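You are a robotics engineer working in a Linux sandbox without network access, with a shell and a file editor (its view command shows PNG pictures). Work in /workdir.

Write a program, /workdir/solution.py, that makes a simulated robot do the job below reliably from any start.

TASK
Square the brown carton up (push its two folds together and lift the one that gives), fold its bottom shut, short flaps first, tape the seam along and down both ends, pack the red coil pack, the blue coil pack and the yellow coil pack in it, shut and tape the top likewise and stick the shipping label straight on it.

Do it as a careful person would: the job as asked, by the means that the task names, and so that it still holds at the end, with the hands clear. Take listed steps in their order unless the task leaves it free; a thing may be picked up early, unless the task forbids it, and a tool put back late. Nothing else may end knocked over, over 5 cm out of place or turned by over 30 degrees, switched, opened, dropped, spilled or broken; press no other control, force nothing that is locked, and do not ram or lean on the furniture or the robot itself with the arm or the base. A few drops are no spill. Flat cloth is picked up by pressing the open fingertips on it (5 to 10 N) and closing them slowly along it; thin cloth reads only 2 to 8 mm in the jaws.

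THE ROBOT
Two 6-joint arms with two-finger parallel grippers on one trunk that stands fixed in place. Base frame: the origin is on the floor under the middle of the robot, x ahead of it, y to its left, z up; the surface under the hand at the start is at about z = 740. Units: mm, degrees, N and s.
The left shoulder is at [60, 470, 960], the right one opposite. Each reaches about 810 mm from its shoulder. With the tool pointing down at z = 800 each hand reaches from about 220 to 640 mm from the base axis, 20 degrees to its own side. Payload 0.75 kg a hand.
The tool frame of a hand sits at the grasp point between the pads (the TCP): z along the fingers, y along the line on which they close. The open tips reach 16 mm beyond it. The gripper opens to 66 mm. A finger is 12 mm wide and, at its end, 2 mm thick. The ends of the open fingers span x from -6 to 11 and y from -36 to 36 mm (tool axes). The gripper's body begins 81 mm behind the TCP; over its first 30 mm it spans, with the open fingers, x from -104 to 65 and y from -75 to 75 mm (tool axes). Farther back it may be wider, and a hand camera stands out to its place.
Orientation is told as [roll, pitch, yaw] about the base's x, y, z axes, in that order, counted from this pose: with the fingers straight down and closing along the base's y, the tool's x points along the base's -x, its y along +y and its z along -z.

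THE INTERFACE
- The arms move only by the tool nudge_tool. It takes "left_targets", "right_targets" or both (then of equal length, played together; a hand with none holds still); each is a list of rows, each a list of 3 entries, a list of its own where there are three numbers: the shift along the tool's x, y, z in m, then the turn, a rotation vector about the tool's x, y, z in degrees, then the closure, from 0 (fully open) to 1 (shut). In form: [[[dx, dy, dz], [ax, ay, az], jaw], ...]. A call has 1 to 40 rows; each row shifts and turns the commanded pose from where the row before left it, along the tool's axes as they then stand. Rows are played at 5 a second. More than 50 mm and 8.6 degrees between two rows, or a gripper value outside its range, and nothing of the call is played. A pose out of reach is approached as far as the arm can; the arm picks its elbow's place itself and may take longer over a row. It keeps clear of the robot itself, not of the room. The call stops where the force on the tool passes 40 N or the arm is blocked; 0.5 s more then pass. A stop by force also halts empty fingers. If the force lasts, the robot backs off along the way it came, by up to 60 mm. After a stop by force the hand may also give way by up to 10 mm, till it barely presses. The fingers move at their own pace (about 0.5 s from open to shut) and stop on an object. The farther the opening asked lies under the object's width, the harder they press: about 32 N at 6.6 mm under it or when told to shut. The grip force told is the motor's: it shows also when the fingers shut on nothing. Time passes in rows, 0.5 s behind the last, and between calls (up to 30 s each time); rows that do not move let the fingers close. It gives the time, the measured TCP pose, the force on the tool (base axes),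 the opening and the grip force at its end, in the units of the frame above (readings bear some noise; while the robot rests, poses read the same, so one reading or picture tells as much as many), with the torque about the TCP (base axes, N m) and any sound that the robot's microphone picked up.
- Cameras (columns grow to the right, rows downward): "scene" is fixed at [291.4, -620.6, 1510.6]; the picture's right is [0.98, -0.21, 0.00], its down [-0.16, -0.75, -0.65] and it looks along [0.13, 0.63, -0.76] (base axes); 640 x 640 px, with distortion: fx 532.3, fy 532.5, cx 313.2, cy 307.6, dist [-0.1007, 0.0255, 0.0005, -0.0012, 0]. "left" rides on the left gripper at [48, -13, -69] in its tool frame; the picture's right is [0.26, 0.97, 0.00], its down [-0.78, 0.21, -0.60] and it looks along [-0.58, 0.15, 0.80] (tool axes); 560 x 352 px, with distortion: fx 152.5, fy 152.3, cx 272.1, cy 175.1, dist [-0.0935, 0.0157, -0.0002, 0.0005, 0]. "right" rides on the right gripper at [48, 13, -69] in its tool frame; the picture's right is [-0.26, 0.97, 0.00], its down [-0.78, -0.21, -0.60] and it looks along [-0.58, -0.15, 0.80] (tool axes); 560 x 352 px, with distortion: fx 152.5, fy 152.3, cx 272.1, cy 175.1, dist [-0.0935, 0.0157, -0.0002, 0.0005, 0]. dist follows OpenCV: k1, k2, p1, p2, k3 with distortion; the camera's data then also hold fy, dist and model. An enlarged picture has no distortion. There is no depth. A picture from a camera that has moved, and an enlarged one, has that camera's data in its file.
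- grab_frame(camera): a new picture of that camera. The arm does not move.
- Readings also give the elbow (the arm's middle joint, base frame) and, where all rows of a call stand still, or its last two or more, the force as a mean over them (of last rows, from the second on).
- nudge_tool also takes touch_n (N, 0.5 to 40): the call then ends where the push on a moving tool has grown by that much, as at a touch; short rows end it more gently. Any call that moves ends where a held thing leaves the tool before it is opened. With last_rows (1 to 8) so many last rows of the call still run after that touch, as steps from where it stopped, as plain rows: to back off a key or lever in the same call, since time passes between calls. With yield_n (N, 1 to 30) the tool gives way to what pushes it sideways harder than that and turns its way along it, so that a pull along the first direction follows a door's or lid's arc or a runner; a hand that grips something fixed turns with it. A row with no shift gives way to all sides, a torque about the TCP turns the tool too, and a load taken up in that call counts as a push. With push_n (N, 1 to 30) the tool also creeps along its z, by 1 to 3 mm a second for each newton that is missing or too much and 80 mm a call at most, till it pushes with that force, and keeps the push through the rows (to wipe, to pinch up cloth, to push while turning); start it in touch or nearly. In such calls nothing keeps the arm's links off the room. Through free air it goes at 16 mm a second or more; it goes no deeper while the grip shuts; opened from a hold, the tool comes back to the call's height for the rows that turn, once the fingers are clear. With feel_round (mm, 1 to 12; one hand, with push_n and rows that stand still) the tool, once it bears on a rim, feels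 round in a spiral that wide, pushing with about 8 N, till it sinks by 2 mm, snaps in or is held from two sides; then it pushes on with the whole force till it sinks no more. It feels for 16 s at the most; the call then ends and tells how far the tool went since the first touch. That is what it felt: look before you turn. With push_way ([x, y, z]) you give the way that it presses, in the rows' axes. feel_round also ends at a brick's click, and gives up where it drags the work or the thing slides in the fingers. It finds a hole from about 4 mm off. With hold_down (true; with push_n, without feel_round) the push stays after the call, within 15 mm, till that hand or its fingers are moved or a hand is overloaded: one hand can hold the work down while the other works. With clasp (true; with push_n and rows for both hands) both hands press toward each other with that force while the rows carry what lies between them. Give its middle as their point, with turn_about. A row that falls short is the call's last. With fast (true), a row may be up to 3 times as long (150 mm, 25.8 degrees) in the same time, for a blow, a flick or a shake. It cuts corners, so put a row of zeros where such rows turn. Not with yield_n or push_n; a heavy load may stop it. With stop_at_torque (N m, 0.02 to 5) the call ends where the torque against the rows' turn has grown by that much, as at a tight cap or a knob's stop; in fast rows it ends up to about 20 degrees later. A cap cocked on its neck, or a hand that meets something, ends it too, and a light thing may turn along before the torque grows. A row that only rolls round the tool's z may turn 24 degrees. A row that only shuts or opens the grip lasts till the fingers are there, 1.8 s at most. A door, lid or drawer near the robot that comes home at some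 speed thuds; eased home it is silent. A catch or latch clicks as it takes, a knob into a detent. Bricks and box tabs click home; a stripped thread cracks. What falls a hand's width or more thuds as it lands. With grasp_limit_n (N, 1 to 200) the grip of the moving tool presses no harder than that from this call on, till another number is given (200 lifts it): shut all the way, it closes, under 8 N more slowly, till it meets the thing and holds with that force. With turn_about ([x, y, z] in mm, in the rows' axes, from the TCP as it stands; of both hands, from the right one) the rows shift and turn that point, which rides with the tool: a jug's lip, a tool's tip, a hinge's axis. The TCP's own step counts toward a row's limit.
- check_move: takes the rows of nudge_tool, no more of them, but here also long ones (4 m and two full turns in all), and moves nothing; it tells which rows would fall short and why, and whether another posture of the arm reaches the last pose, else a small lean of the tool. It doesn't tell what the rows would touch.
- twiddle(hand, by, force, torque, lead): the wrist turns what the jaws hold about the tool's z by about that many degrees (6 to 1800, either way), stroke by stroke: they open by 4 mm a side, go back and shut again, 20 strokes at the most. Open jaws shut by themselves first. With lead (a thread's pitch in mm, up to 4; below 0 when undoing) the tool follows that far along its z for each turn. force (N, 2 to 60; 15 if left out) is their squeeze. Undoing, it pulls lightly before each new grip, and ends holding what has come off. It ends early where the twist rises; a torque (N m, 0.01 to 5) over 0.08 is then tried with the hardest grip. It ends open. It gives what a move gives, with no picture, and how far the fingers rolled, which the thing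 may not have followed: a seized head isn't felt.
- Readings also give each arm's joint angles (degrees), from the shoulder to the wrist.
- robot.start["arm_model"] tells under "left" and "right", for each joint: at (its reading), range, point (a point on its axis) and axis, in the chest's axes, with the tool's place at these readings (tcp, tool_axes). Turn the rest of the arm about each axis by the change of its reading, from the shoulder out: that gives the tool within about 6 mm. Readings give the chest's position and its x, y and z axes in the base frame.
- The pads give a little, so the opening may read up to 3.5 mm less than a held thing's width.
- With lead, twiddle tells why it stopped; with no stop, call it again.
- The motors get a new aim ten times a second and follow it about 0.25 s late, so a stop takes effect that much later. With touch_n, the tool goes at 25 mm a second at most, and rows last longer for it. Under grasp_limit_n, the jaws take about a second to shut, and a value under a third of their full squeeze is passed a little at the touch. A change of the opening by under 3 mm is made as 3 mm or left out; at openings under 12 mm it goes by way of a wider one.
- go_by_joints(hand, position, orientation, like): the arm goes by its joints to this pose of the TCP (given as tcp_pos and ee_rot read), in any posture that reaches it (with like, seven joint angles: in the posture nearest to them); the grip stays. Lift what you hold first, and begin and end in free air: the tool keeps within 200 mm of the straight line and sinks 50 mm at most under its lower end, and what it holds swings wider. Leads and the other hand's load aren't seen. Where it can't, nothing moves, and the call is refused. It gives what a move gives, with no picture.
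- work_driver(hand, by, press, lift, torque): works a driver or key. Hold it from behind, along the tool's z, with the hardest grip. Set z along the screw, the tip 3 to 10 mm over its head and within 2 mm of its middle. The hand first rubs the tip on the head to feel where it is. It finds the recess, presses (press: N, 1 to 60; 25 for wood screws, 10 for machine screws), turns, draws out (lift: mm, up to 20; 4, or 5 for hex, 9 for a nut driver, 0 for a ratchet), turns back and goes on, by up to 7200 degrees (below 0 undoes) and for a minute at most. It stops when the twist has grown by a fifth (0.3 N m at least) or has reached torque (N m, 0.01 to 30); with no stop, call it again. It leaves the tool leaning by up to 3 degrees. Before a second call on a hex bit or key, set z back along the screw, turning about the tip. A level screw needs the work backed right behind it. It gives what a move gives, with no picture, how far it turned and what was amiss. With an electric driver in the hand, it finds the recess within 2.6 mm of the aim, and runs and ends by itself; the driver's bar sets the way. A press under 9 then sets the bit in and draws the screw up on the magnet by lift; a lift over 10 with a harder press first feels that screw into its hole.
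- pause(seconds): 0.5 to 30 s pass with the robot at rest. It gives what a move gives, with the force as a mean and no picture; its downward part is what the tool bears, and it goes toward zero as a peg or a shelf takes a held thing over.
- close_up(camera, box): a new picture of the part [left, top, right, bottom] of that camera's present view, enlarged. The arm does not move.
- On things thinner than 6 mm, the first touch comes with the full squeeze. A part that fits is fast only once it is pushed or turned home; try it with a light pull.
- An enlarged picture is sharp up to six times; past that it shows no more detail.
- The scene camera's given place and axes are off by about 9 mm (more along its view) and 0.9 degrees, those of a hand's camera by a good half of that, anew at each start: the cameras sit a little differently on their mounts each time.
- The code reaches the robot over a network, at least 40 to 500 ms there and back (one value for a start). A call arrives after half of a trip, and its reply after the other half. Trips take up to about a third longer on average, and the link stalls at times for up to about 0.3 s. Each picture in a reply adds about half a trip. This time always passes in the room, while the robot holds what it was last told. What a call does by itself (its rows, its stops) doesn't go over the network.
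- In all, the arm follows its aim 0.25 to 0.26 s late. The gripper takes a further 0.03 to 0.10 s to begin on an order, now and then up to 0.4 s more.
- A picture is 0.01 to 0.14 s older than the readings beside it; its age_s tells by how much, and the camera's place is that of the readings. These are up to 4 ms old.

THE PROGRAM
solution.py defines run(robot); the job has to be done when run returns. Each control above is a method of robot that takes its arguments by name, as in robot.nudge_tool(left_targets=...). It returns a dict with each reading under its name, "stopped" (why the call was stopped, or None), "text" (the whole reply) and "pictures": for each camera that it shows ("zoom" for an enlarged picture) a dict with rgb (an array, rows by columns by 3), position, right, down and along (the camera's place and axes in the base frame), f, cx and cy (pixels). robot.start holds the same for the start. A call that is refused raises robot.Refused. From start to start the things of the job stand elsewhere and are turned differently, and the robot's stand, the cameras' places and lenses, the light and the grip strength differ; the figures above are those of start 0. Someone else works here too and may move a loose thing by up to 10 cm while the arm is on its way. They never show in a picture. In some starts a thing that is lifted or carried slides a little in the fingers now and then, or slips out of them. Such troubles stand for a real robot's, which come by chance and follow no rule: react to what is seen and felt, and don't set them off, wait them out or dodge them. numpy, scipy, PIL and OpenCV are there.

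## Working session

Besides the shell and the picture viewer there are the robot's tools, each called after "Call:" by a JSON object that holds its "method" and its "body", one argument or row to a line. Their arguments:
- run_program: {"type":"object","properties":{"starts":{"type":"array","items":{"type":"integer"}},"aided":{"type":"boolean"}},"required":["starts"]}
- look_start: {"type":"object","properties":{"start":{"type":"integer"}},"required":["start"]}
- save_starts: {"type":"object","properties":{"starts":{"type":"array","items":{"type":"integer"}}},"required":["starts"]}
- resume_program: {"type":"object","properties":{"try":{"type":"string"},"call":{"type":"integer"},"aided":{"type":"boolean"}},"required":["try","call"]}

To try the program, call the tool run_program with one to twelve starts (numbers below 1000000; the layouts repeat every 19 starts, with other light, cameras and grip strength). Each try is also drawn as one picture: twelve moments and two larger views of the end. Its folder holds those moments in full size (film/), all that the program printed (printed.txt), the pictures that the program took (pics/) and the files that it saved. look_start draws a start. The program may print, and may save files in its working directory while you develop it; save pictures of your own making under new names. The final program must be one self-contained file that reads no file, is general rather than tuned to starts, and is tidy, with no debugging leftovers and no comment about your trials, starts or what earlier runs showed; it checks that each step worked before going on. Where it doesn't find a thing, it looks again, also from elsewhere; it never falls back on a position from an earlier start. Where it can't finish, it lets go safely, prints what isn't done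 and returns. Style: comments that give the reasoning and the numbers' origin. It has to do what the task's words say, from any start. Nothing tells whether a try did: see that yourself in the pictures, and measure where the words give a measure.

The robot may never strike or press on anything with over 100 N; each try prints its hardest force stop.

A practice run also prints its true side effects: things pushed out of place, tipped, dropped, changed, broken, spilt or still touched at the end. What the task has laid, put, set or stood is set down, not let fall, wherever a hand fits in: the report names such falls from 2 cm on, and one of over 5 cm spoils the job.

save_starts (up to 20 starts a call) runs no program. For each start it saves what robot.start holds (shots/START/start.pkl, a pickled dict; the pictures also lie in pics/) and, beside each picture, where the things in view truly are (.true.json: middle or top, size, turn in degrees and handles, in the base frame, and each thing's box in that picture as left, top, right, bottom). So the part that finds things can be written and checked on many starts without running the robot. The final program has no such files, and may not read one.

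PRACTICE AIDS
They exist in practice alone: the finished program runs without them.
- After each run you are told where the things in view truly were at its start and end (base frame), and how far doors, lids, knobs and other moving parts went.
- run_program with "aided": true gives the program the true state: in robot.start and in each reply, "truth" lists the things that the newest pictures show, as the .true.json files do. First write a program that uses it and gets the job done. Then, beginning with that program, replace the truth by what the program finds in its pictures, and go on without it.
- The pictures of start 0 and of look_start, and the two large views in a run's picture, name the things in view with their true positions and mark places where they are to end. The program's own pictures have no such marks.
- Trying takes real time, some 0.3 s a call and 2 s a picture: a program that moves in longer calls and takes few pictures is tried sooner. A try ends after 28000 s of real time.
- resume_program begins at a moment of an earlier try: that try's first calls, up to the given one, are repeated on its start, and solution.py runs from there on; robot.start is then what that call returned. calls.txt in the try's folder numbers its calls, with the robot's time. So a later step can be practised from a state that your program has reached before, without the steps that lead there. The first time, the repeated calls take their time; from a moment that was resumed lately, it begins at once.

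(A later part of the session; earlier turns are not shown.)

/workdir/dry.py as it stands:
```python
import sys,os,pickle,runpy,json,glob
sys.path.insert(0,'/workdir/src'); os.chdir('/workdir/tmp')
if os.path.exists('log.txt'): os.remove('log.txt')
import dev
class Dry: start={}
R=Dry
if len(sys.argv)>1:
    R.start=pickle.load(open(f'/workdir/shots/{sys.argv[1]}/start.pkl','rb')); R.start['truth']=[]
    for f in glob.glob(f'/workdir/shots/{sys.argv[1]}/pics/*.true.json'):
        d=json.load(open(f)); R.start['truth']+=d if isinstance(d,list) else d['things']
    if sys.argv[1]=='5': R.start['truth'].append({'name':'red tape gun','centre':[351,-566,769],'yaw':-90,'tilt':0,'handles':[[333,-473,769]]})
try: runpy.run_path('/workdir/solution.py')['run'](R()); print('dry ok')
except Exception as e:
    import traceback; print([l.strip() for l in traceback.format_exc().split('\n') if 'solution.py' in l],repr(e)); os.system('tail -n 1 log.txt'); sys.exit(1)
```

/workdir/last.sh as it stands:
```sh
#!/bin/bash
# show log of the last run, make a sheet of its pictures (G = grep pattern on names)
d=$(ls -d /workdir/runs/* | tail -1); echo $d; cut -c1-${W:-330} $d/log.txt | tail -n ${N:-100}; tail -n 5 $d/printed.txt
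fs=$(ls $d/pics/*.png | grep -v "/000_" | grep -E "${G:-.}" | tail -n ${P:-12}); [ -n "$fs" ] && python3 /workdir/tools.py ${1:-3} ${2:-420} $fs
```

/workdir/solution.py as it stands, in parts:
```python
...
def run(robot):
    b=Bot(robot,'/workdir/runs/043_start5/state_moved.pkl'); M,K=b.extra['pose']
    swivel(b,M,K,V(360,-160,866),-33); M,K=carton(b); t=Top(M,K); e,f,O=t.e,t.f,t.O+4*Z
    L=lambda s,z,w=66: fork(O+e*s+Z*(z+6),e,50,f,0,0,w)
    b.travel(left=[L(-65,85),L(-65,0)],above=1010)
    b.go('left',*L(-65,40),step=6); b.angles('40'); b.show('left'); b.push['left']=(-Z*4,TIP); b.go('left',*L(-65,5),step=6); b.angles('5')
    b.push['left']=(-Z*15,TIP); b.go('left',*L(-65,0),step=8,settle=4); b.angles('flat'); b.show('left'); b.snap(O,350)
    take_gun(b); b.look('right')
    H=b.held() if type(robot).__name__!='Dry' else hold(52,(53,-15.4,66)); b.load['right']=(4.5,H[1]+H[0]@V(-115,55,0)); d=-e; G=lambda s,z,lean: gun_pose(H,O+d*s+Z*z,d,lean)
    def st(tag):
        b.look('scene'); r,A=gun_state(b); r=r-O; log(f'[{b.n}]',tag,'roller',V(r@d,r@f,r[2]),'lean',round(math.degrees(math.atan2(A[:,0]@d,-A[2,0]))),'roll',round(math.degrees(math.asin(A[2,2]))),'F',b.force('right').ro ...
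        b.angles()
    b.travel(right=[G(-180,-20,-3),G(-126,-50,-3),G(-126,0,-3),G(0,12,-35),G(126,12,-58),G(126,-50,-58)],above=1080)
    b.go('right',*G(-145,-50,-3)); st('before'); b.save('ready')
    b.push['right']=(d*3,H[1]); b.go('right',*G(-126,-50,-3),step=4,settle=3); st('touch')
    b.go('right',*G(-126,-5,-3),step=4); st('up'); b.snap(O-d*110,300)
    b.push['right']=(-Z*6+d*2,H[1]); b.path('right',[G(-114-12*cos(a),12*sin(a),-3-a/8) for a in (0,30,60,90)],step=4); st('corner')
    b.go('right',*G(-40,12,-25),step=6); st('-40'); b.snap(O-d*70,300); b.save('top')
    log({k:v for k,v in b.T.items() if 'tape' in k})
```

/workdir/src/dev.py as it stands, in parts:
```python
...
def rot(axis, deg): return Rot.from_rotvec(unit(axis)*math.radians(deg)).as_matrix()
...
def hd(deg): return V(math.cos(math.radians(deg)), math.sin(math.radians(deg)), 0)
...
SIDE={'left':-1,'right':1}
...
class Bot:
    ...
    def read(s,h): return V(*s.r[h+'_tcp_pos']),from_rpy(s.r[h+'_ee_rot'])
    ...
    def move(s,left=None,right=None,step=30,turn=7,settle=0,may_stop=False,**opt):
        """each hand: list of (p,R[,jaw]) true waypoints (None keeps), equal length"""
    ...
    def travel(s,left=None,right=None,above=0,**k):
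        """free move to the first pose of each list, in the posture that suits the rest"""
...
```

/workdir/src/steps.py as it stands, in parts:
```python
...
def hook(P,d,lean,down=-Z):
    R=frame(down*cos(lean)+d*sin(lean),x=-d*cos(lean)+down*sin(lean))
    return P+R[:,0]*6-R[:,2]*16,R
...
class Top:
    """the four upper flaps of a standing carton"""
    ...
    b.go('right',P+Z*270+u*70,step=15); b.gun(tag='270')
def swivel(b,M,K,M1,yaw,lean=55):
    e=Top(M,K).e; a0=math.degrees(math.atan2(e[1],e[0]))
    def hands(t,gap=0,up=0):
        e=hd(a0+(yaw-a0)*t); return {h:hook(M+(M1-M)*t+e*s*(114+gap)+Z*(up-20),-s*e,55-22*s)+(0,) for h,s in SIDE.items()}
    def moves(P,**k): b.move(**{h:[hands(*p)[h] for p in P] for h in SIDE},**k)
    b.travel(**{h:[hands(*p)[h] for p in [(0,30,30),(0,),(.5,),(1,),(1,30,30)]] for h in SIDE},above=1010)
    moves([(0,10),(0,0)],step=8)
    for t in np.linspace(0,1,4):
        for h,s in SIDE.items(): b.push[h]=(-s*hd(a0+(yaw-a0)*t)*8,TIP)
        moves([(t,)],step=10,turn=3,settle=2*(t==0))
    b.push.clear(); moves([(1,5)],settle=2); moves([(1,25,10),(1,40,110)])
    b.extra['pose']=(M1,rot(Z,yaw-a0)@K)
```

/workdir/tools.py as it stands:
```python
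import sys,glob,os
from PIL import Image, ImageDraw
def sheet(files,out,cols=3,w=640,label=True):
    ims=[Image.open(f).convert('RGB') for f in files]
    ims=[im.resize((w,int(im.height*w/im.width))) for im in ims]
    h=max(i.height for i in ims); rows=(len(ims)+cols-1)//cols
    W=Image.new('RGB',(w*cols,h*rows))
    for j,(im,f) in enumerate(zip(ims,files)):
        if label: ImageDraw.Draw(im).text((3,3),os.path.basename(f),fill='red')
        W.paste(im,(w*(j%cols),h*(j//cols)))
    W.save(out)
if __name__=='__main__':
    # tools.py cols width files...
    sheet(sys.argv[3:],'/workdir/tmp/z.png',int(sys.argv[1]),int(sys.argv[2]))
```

```bash
cd /workdir && W=190 G="zoom" P=3 ./last.sh 3 450
```

```text
/workdir/runs/045_start5
resumed /workdir/runs/043_start5/state_moved.pkl 102
[109] note: left hand out of reach, approached as far as the arm can: row 1 (row 1: the arm would meet the robot's body; short by 11.0 mm and 1.0 degrees)
[110] note: left hand out of reach, approached as far as the arm can: row 1 (row 1: the arm would meet the robot's body; short by 25.0 mm and 1.0 degrees)
carton [ 369.  -164.6  866.1] e [ 81. -59.   0.] bottom [ -0.   0. 100.] 5 res 0.5
[112] note: stopped in row 15 (left hand): the force on the tool passed its limit at 40 N (the readings are from after the stop); the commanded pose is now the measured one
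    r=s.move(**out,step=45,turn=9,**k)
  File "/workdir/src/dev.py", line 157, in move
    if not may_stop: raise RuntimeError('stopped')
                     ^^^^^^^^^^^^^^^^^^^^^^^^^^^^^
RuntimeError: stopped
```

```bash
cd /workdir && sed -i 's/-s\*e,55-22\*s)/-s*e,41-8*s)/' src/steps.py && python3 dry.py
```

```text
dry ok
```

Call:
{"method": "resume_program", "body": {
  "try": "043_start5",
  "call": 102,
  "aided": true
}}

```text
start 5: the program crashed; ended at 340 s after 13 calls; force stops 1, the hardest at 40 N; side effects: order carton back bottom is still touched; order carton front bottom is still touched; picture: runs/046_start5/film.png
truly, at the start (base frame, mm): brown carton middle [412.0, -144.0, 742.0], turned -83.0 degrees; red coil pack middle [423.0, 302.0, 766.0], turned -88.0 degrees; brown carton inside top [368.0, -150.0, 819.0], turned -83.0 degrees; blue coil pack middle [425.0, 214.0, 766.0], turned -90.0 degrees; yellow coil pack middle [426.0, 126.0, 766.0], turned -87.0 degrees; shipping label middle [619.0, -307.0, 815.0], turned -84.0 degrees; grey pack tray middle [425.0, 214.0, 747.0], turned -89.0 degrees; brown carton front bottom flap middle [324.0, -156.0, 742.0], turned to 0.0 degrees (shut 90.0, open 0.0); brown carton left bottom flap middle [324.0, -121.0, 749.0], turned to 0.0 degrees (shut 90.0, open 0.0); brown carton left wall middle [408.0, -110.0, 749.0], turned to 2.0 degrees (shut 90.0, open 0.0); brown carton back bottom flap middle [344.0, -305.0, 751.0], turned to 0.2 degrees (shut 90.0, open 0.0); brown carton back wall middle [432.0, -293.0, 751.0], turned to 178.0 degrees (shut 90.0, open 0.0); blue work shirt middle [625.0, 288.0, 784.0], its own corners (two of the hem, then the upper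 outer ends) [[533.0, 280.0, 743.0], [636.0, 306.0, 742.0], [545.0, 164.0, 752.0], [558.0, 347.0, 741.0]], the middle of its top edge [734.0, 257.0, 745.0], 12% lying open; brown carton right wall middle [436.0, -328.0, 744.0], turned to 2.0 degrees (shut 90.0, open 0.0); brown carton left top flap middle [492.0, -99.0, 749.0], turned to 0.0 degrees (shut 90.0, open 0.0); brown carton front top flap middle [501.0, -133.0, 742.0], turned to 0.0 degrees (shut 90.0, open 0.0)
truly, at the end (base frame, mm): brown carton middle [273.0, -282.0, 866.0], turned -37.0 degrees; red coil pack middle [423.0, 302.0, 766.0], turned -88.0 degrees; brown carton inside top [319.0, -220.0, 911.0], turned -37.0 degrees; blue coil pack middle [425.0, 214.0, 766.0], turned -90.0 degrees; yellow coil pack middle [426.0, 126.0, 766.0], turned -87.0 degrees; shipping label middle [619.0, -307.0, 815.0], turned -84.0 degrees; brown carton left bottom flap middle [260.0, -176.0, 914.0], turned to 89.5 degrees (shut 90.0, open 0.0); brown carton back bottom flap middle [342.0, -189.0, 920.0], turned to 85.3 degrees (shut 90.0, open 0.0); brown carton front bottom flap middle [296.0, -251.0, 919.0], turned to 86.5 degrees (shut 90.0, open 0.0); brown carton left wall middle [229.0, -154.0, 866.0], turned to 89.9 degrees (shut 90.0, open 0.0); brown carton back wall middle [365.0, -159.0, 866.0], turned to 90.1 degrees (shut 90.0, open 0.0); brown carton right bottom flap middle [378.0, -264.0, 914.0], turned to 89.5 degrees (shut 90.0, open 0.0); brown carton right wall middle [409.0, -287.0, 866.0], turned to 89.9 degrees (shut 90.0, open 0.0); brown carton back top flap middle [364.0, -160.0, 778.0], turned to 1.5 degrees (shut 90.0, open 0.0); brown carton front top flap middle [273.0, -282.0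, 778.0], turned to -0.3 degrees (shut 90.0, open 0.0); brown carton right top flap middle [408.0, -287.0, 782.0], turned to -0.0 degrees (shut 90.0, open 0.0)
truly, parts that move: brown carton front bottom flap turns from 90 (shut) to 0 (open) degrees: 0 at the start, 0 to 88.8 on the way, 86.5 at the end; brown carton left bottom flap turns from 90 (shut) to 0 (open) degrees: 0 at the start, 0 to 89.6 on the way, 89.5 at the end; brown carton left wall turns from 90 (shut) to 0 (open) degrees: 2 at the start, 2 to 90.4 on the way, 89.9 at the end; brown carton back bottom flap turns from 90 (shut) to 0 (open) degrees: 0.2 at the start, 0.2 to 86.7 on the way, 85.3 at the end; brown carton back wall turns from 90 (shut) to 0 (open) degrees: 178 at the start, 89.6 to 178 on the way, 90.1 at the end; brown carton right wall turns from 90 (shut) to 0 (open) degrees: 2 at the start, 2 to 90.4 on the way, 89.9 at the end; brown carton left top flap turns from 90 (shut) to 0 (open) degrees: 0 at the start, 0 to 0 on the way, 0 at the end; brown carton front top flap turns from 90 (shut) to 0 (open) degrees: 0 at the start, -0.3 to 1.4 on the way, -0.3 at the end
Traceback (most recent call last):
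  File "solution.py", line 9, in run
    b.push['left']=(-Z*15,TIP); b.go('left',*L(-65,0),step=8,settle=4); b.angles('flat'); b.show('left'); b.snap(O,350)
                                ~~~~^^^^^^^^^^^^^^^^^^^^^^^^^^^^^^^^^^
  File "/workdir/src/dev.py", line 159, in go
    def go(s,h,p=None,R=None,jaw=None,**k): return s.move(**{h:(p,R,jaw)},**k)
                                                   ~~~~~~^^^^^^^^^^^^^^^^^^^^^
  File "/workdir/src/dev.py", line 157, in move
    if not may_stop: raise RuntimeError('stopped')
                     ^^^^^^^^^^^^^^^^^^^^^^^^^^^^^
RuntimeError: stopped
```

```bash
cd /workdir && W=190 G="zoom" P=3 ./last.sh 3 450
```

```text
/workdir/runs/046_start5
resumed /workdir/runs/043_start5/state_moved.pkl 102
carton [ 317.6 -222.   866.1] e [ 80. -60.   0.] bottom [ -0.  -0. 100.] 5 res 0.5
[113] 40 carton [272.0, -283.0, 866.0] -37.0 90 wall 90 bottom LRFB [87, 87, 47, 47] top LRFB [0, 0, 0, 0]
[113]  l [ 259.5 -177.6  977.3] err [ 2.6 -0.8 -2. ] [ 0.2 -0.7 -0. ] F [  1. -25.   6.] w 65.5 q [ 82.  48.  45. -42.  56.  60.]
[114] 5 carton [273.0, -282.0, 866.0] -37.0 90 wall 90 bottom LRFB [90, 90, 89, 87] top LRFB [0, 0, 0, 0]
[115] note: stopped in row 5 (left hand): the force on the tool passed its limit at 40 N (the readings are from after the stop); the commanded pose is now the measured one
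                                                   ~~~~~~^^^^^^^^^^^^^^^^^^^^^
  File "/workdir/src/dev.py", line 157, in move
    if not may_stop: raise RuntimeError('stopped')
                     ^^^^^^^^^^^^^^^^^^^^^^^^^^^^^
RuntimeError: stopped
```

```bash
cd /workdir
sed -i "s#043_start5/state_moved#042_start5/state_shut#; s/V(360,-160,866),-33/V(386,-135,866),-30/; s/-Z\*15,TIP/-Z*12,TIP/" solution.py && python3 dry.py
```

```text
!! no posture left [(-98, array([  39.7,   28.4,   99.1,   68.3,   39.5, -102.3])), (-22, array([  39.7,   28.4,   99.1, -111.7,  -39.5,   77.7]))]
["try: runpy.run_path('/workdir/solution.py')['run'](R()); print('dry ok')", 'File "/workdir/solution.py", line 5, in run'] RuntimeError('posture')
```

Call:
{"method": "resume_program", "body": {
  "try": "042_start5",
  "call": 86,
  "aided": true
}}

```text
start 5: the program crashed; ended at 288 s after 0 calls; force stops 0; side effects: none; picture: runs/047_start5/film.png
truly, at the start (base frame, mm): brown carton middle [412.0, -144.0, 742.0], turned -83.0 degrees; red coil pack middle [423.0, 302.0, 766.0], turned -88.0 degrees; brown carton inside top [368.0, -150.0, 819.0], turned -83.0 degrees; blue coil pack middle [425.0, 214.0, 766.0], turned -90.0 degrees; yellow coil pack middle [426.0, 126.0, 766.0], turned -87.0 degrees; shipping label middle [619.0, -307.0, 815.0], turned -84.0 degrees; grey pack tray middle [425.0, 214.0, 747.0], turned -89.0 degrees; brown carton front bottom flap middle [324.0, -156.0, 742.0], turned to 0.0 degrees (shut 90.0, open 0.0); brown carton left bottom flap middle [324.0, -121.0, 749.0], turned to 0.0 degrees (shut 90.0, open 0.0); brown carton left wall middle [408.0, -110.0, 749.0], turned to 2.0 degrees (shut 90.0, open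 0.0); brown carton back bottom flap middle [344.0, -305.0, 751.0], turned to 0.2 degrees (shut 90.0, open 0.0); brown carton back wall middle [432.0, -293.0, 751.0], turned to 178.0 degrees (shut 90.0, open 0.0); blue work shirt middle [625.0, 288.0, 784.0], its own corners (two of the hem, then the upper outer ends) [[533.0, 280.0, 743.0], [636.0, 306.0, 742.0], [545.0, 164.0, 752.0], [558.0, 347.0, 741.0]], the middle of its top edge [734.0, 257.0, 745.0], 12% lying open; brown carton right wall middle [436.0, -328.0, 744.0], turned to 2.0 degrees (shut 90.0, open 0.0); brown carton left top flap middle [492.0, -99.0, 749.0], turned to 0.0 degrees (shut 90.0, open 0.0); brown carton front top flap middle [501.0, -133.0, 742.0], turned to 0.0 degrees (shut 90.0, open 0.0)
truly, at the end (base frame, mm): brown carton middle [310.0, -116.0, 866.0], turned -91.0 degrees; red coil pack middle [423.0, 302.0, 766.0], turned -88.0 degrees; blue coil pack middle [425.0, 214.0, 766.0], turned -90.0 degrees; yellow coil pack middle [426.0, 126.0, 766.0], turned -87.0 degrees; shipping label middle [619.0, -307.0, 815.0], turned -84.0 degrees; brown carton left bottom flap middle [388.0, -44.0, 916.0], turned to 86.3 degrees (shut 90.0, open 0.0); brown carton right bottom flap middle [385.0, -191.0, 915.0], turned to 86.9 degrees (shut 90.0, open 0.0); brown carton left wall middle [389.0, -6.0, 866.0], turned to 89.6 degrees (shut 90.0, open 0.0); brown carton right wall middle [384.0, -229.0, 866.0], turned to 89.6 degrees (shut 90.0, open 0.0); brown carton back bottom flap middle [436.0, -119.0, 944.0], turned to 46.1 degrees (shut 90.0, open 0.0); brown carton front bottom flap middle [333.0, -116.0, 948.0], turned to 36.6 degrees (shut 90.0, open 0.0); brown carton back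 wall middle [463.0, -119.0, 866.0], turned to 90.4 degrees (shut 90.0, open 0.0); brown carton left top flap middle [389.0, -6.0, 782.0], turned to -0.0 degrees (shut 90.0, open 0.0); brown carton right top flap middle [384.0, -229.0, 782.0], turned to -0.0 degrees (shut 90.0, open 0.0); brown carton back top flap middle [463.0, -119.0, 778.0], turned to 0.1 degrees (shut 90.0, open 0.0); brown carton front top flap middle [310.0, -116.0, 778.0], turned to 1.1 degrees (shut 90.0, open 0.0)
truly, parts that move: brown carton front bottom flap turns from 90 (shut) to 0 (open) degrees: 0 at the start, 0 to 36.6 on the way, 36.6 at the end; brown carton left bottom flap turns from 90 (shut) to 0 (open) degrees: 0 at the start, 0 to 86.3 on the way, 86.3 at the end; brown carton left wall turns from 90 (shut) to 0 (open) degrees: 2 at the start, 2 to 89.6 on the way, 89.6 at the end; brown carton back bottom flap turns from 90 (shut) to 0 (open) degrees: 0.2 at the start, 0.2 to 46.1 on the way, 46.1 at the end; brown carton back wall turns from 90 (shut) to 0 (open) degrees: 178 at the start, 90.4 to 178 on the way, 90.4 at the end; brown carton right wall turns from 90 (shut) to 0 (open) degrees: 2 at the start, 2 to 89.6 on the way, 89.6 at the end; brown carton left top flap turns from 90 (shut) to 0 (open) degrees: 0 at the start, 0 to 0 on the way, -0 at the end; brown carton front top flap turns from 90 (shut) to 0 (open) degrees: 0 at the start, 0 to 1.1 on the way, 1.1 at the end
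Traceback (most recent call last):
  File "solution.py", line 5, in run
    swivel(b,M,K,V(386,-135,866),-30); M,K=carton(b); t=Top(M,K); e,f,O=t.e,t.f,t.O+4*Z
    ~~~~~~^^^^^^^^^^^^^^^^^^^^^^^^^^^
  File "/workdir/src/steps.py", line 117, in swivel
    b.travel(**{h:[hands(*p)[h] for p in [(0,30,30),(0,),(.5,),(1,),(1,30,30)]] for h in SIDE},above=1010)
    ~~~~~~~~^^^^^^^^^^^^^^^^^^^^^^^^^^^^^^^^^^^^^^^^^^^^^^^^^^^^^^^^^^^^^^^^^^^^^^^^^^^^^^^^^^^^^^^^^^^^^^
  File "/workdir/src/dev.py", line 175, in travel
    if not c or max(a for a,_ in c)<-8: log('!! no posture',h,[(round(a),q) for a,q in c]); raise RuntimeError('posture')
                                                                                            ^^^^^^^^^^^^^^^^^^^^^^^^^^^^^
RuntimeError: posture
```

```bash
cd /workdir && W=190 G="zoom" P=3 ./last.sh 3 450
```

```text
/workdir/runs/047_start5
resumed /workdir/runs/042_start5/state_shut.pkl 86
!! no posture left [(-98, array([  39.7,   28.4,   99.1,   68.3,   39.5, -102.3])), (-22, array([  39.7,   28.4,   99.1, -111.7,  -39.5,   77.7]))]
    ~~~~~~~~^^^^^^^^^^^^^^^^^^^^^^^^^^^^^^^^^^^^^^^^^^^^^^^^^^^^^^^^^^^^^^^^^^^^^^^^^^^^^^^^^^^^^^^^^^^^^^
  File "/workdir/src/dev.py", line 175, in travel
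    if not c or max(a for a,_ in c)<-8: log('!! no posture',h,[(round(a),q) for a,q in c]); raise RuntimeError('posture')
                                                                                            ^^^^^^^^^^^^^^^^^^^^^^^^^^^^^
RuntimeError: posture
```

```bash
cd /workdir && sed -i 's/-s\*e,41-8\*s)/-s*e,30)/' src/steps.py && python3 dry.py
```

```text
!! ik trouble right 3 5 [ 527.5 -216.7  941.9] [  20.4   59.8   24.4   24.9  113.9 -123. ] None
["try: runpy.run_path('/workdir/solution.py')['run'](R()); print('dry ok')", 'File "/workdir/solution.py", line 5, in run'] RuntimeError('ik')
```

```bash
cd /workdir && python3 - <<'E'
s=open('/workdir/src/steps.py').read()
i=s.index('def swivel(')
s=s[:i]+'''def swivel(b,M,K,M1,yaw):
    e=Top(M,K).e; a0=math.degrees(math.atan2(e[1],e[0]))
    def hands(t,gap=0,up=0):
        e=hd(a0+(yaw-a0)*t); f=np.cross(Z,e); c=M+(M1-M)*t+Z*(up+10)
        if yaw>a0: return {h:hook(c+s*(e*70-f*(79+gap)),s*f,20)+(1,) for h,s in SIDE.items()}
        return {h:hook(c+s*(e*(114+gap)-f*45),-s*e,25)+(1,) for h,s in SIDE.items()}
    def moves(P,**k): b.move(**{h:[hands(*p)[h] for p in P] for h in SIDE},**k)
    b.travel(**{h:[hands(*p)[h] for p in [(0,20,110),(0,),(.5,),(1,),(1,20,110)]] for h in SIDE},above=M[2]+140)
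    moves([(0,15)]); moves([(t,) for t in np.linspace(0,1,7)],step=10,turn=4); moves([(1,15),(1,20,110)])
    b.extra['pose']=(M1,rot(Z,yaw-a0)@K)
'''
open('/workdir/src/steps.py','w').write(s)
E
sed -i "s/V(386,-135,866),-30/V(375,-135,866),-32/" solution.py; python3 dry.py
```

```text
!! no posture left []
["try: runpy.run_path('/workdir/solution.py')['run'](R()); print('dry ok')", 'File "/workdir/solution.py", line 5, in run'] RuntimeError('posture')
```

```bash
cd /workdir && ls && wc -l src/*.py
```

```text
dry.py
film.sh
last.sh
pics
runs
shots
solution.py
src
start0
tmp
tools.py
  226 src/dev.py
   11 src/lib0.py
  121 src/steps.py
   53 src/vis.py
  411 total
```

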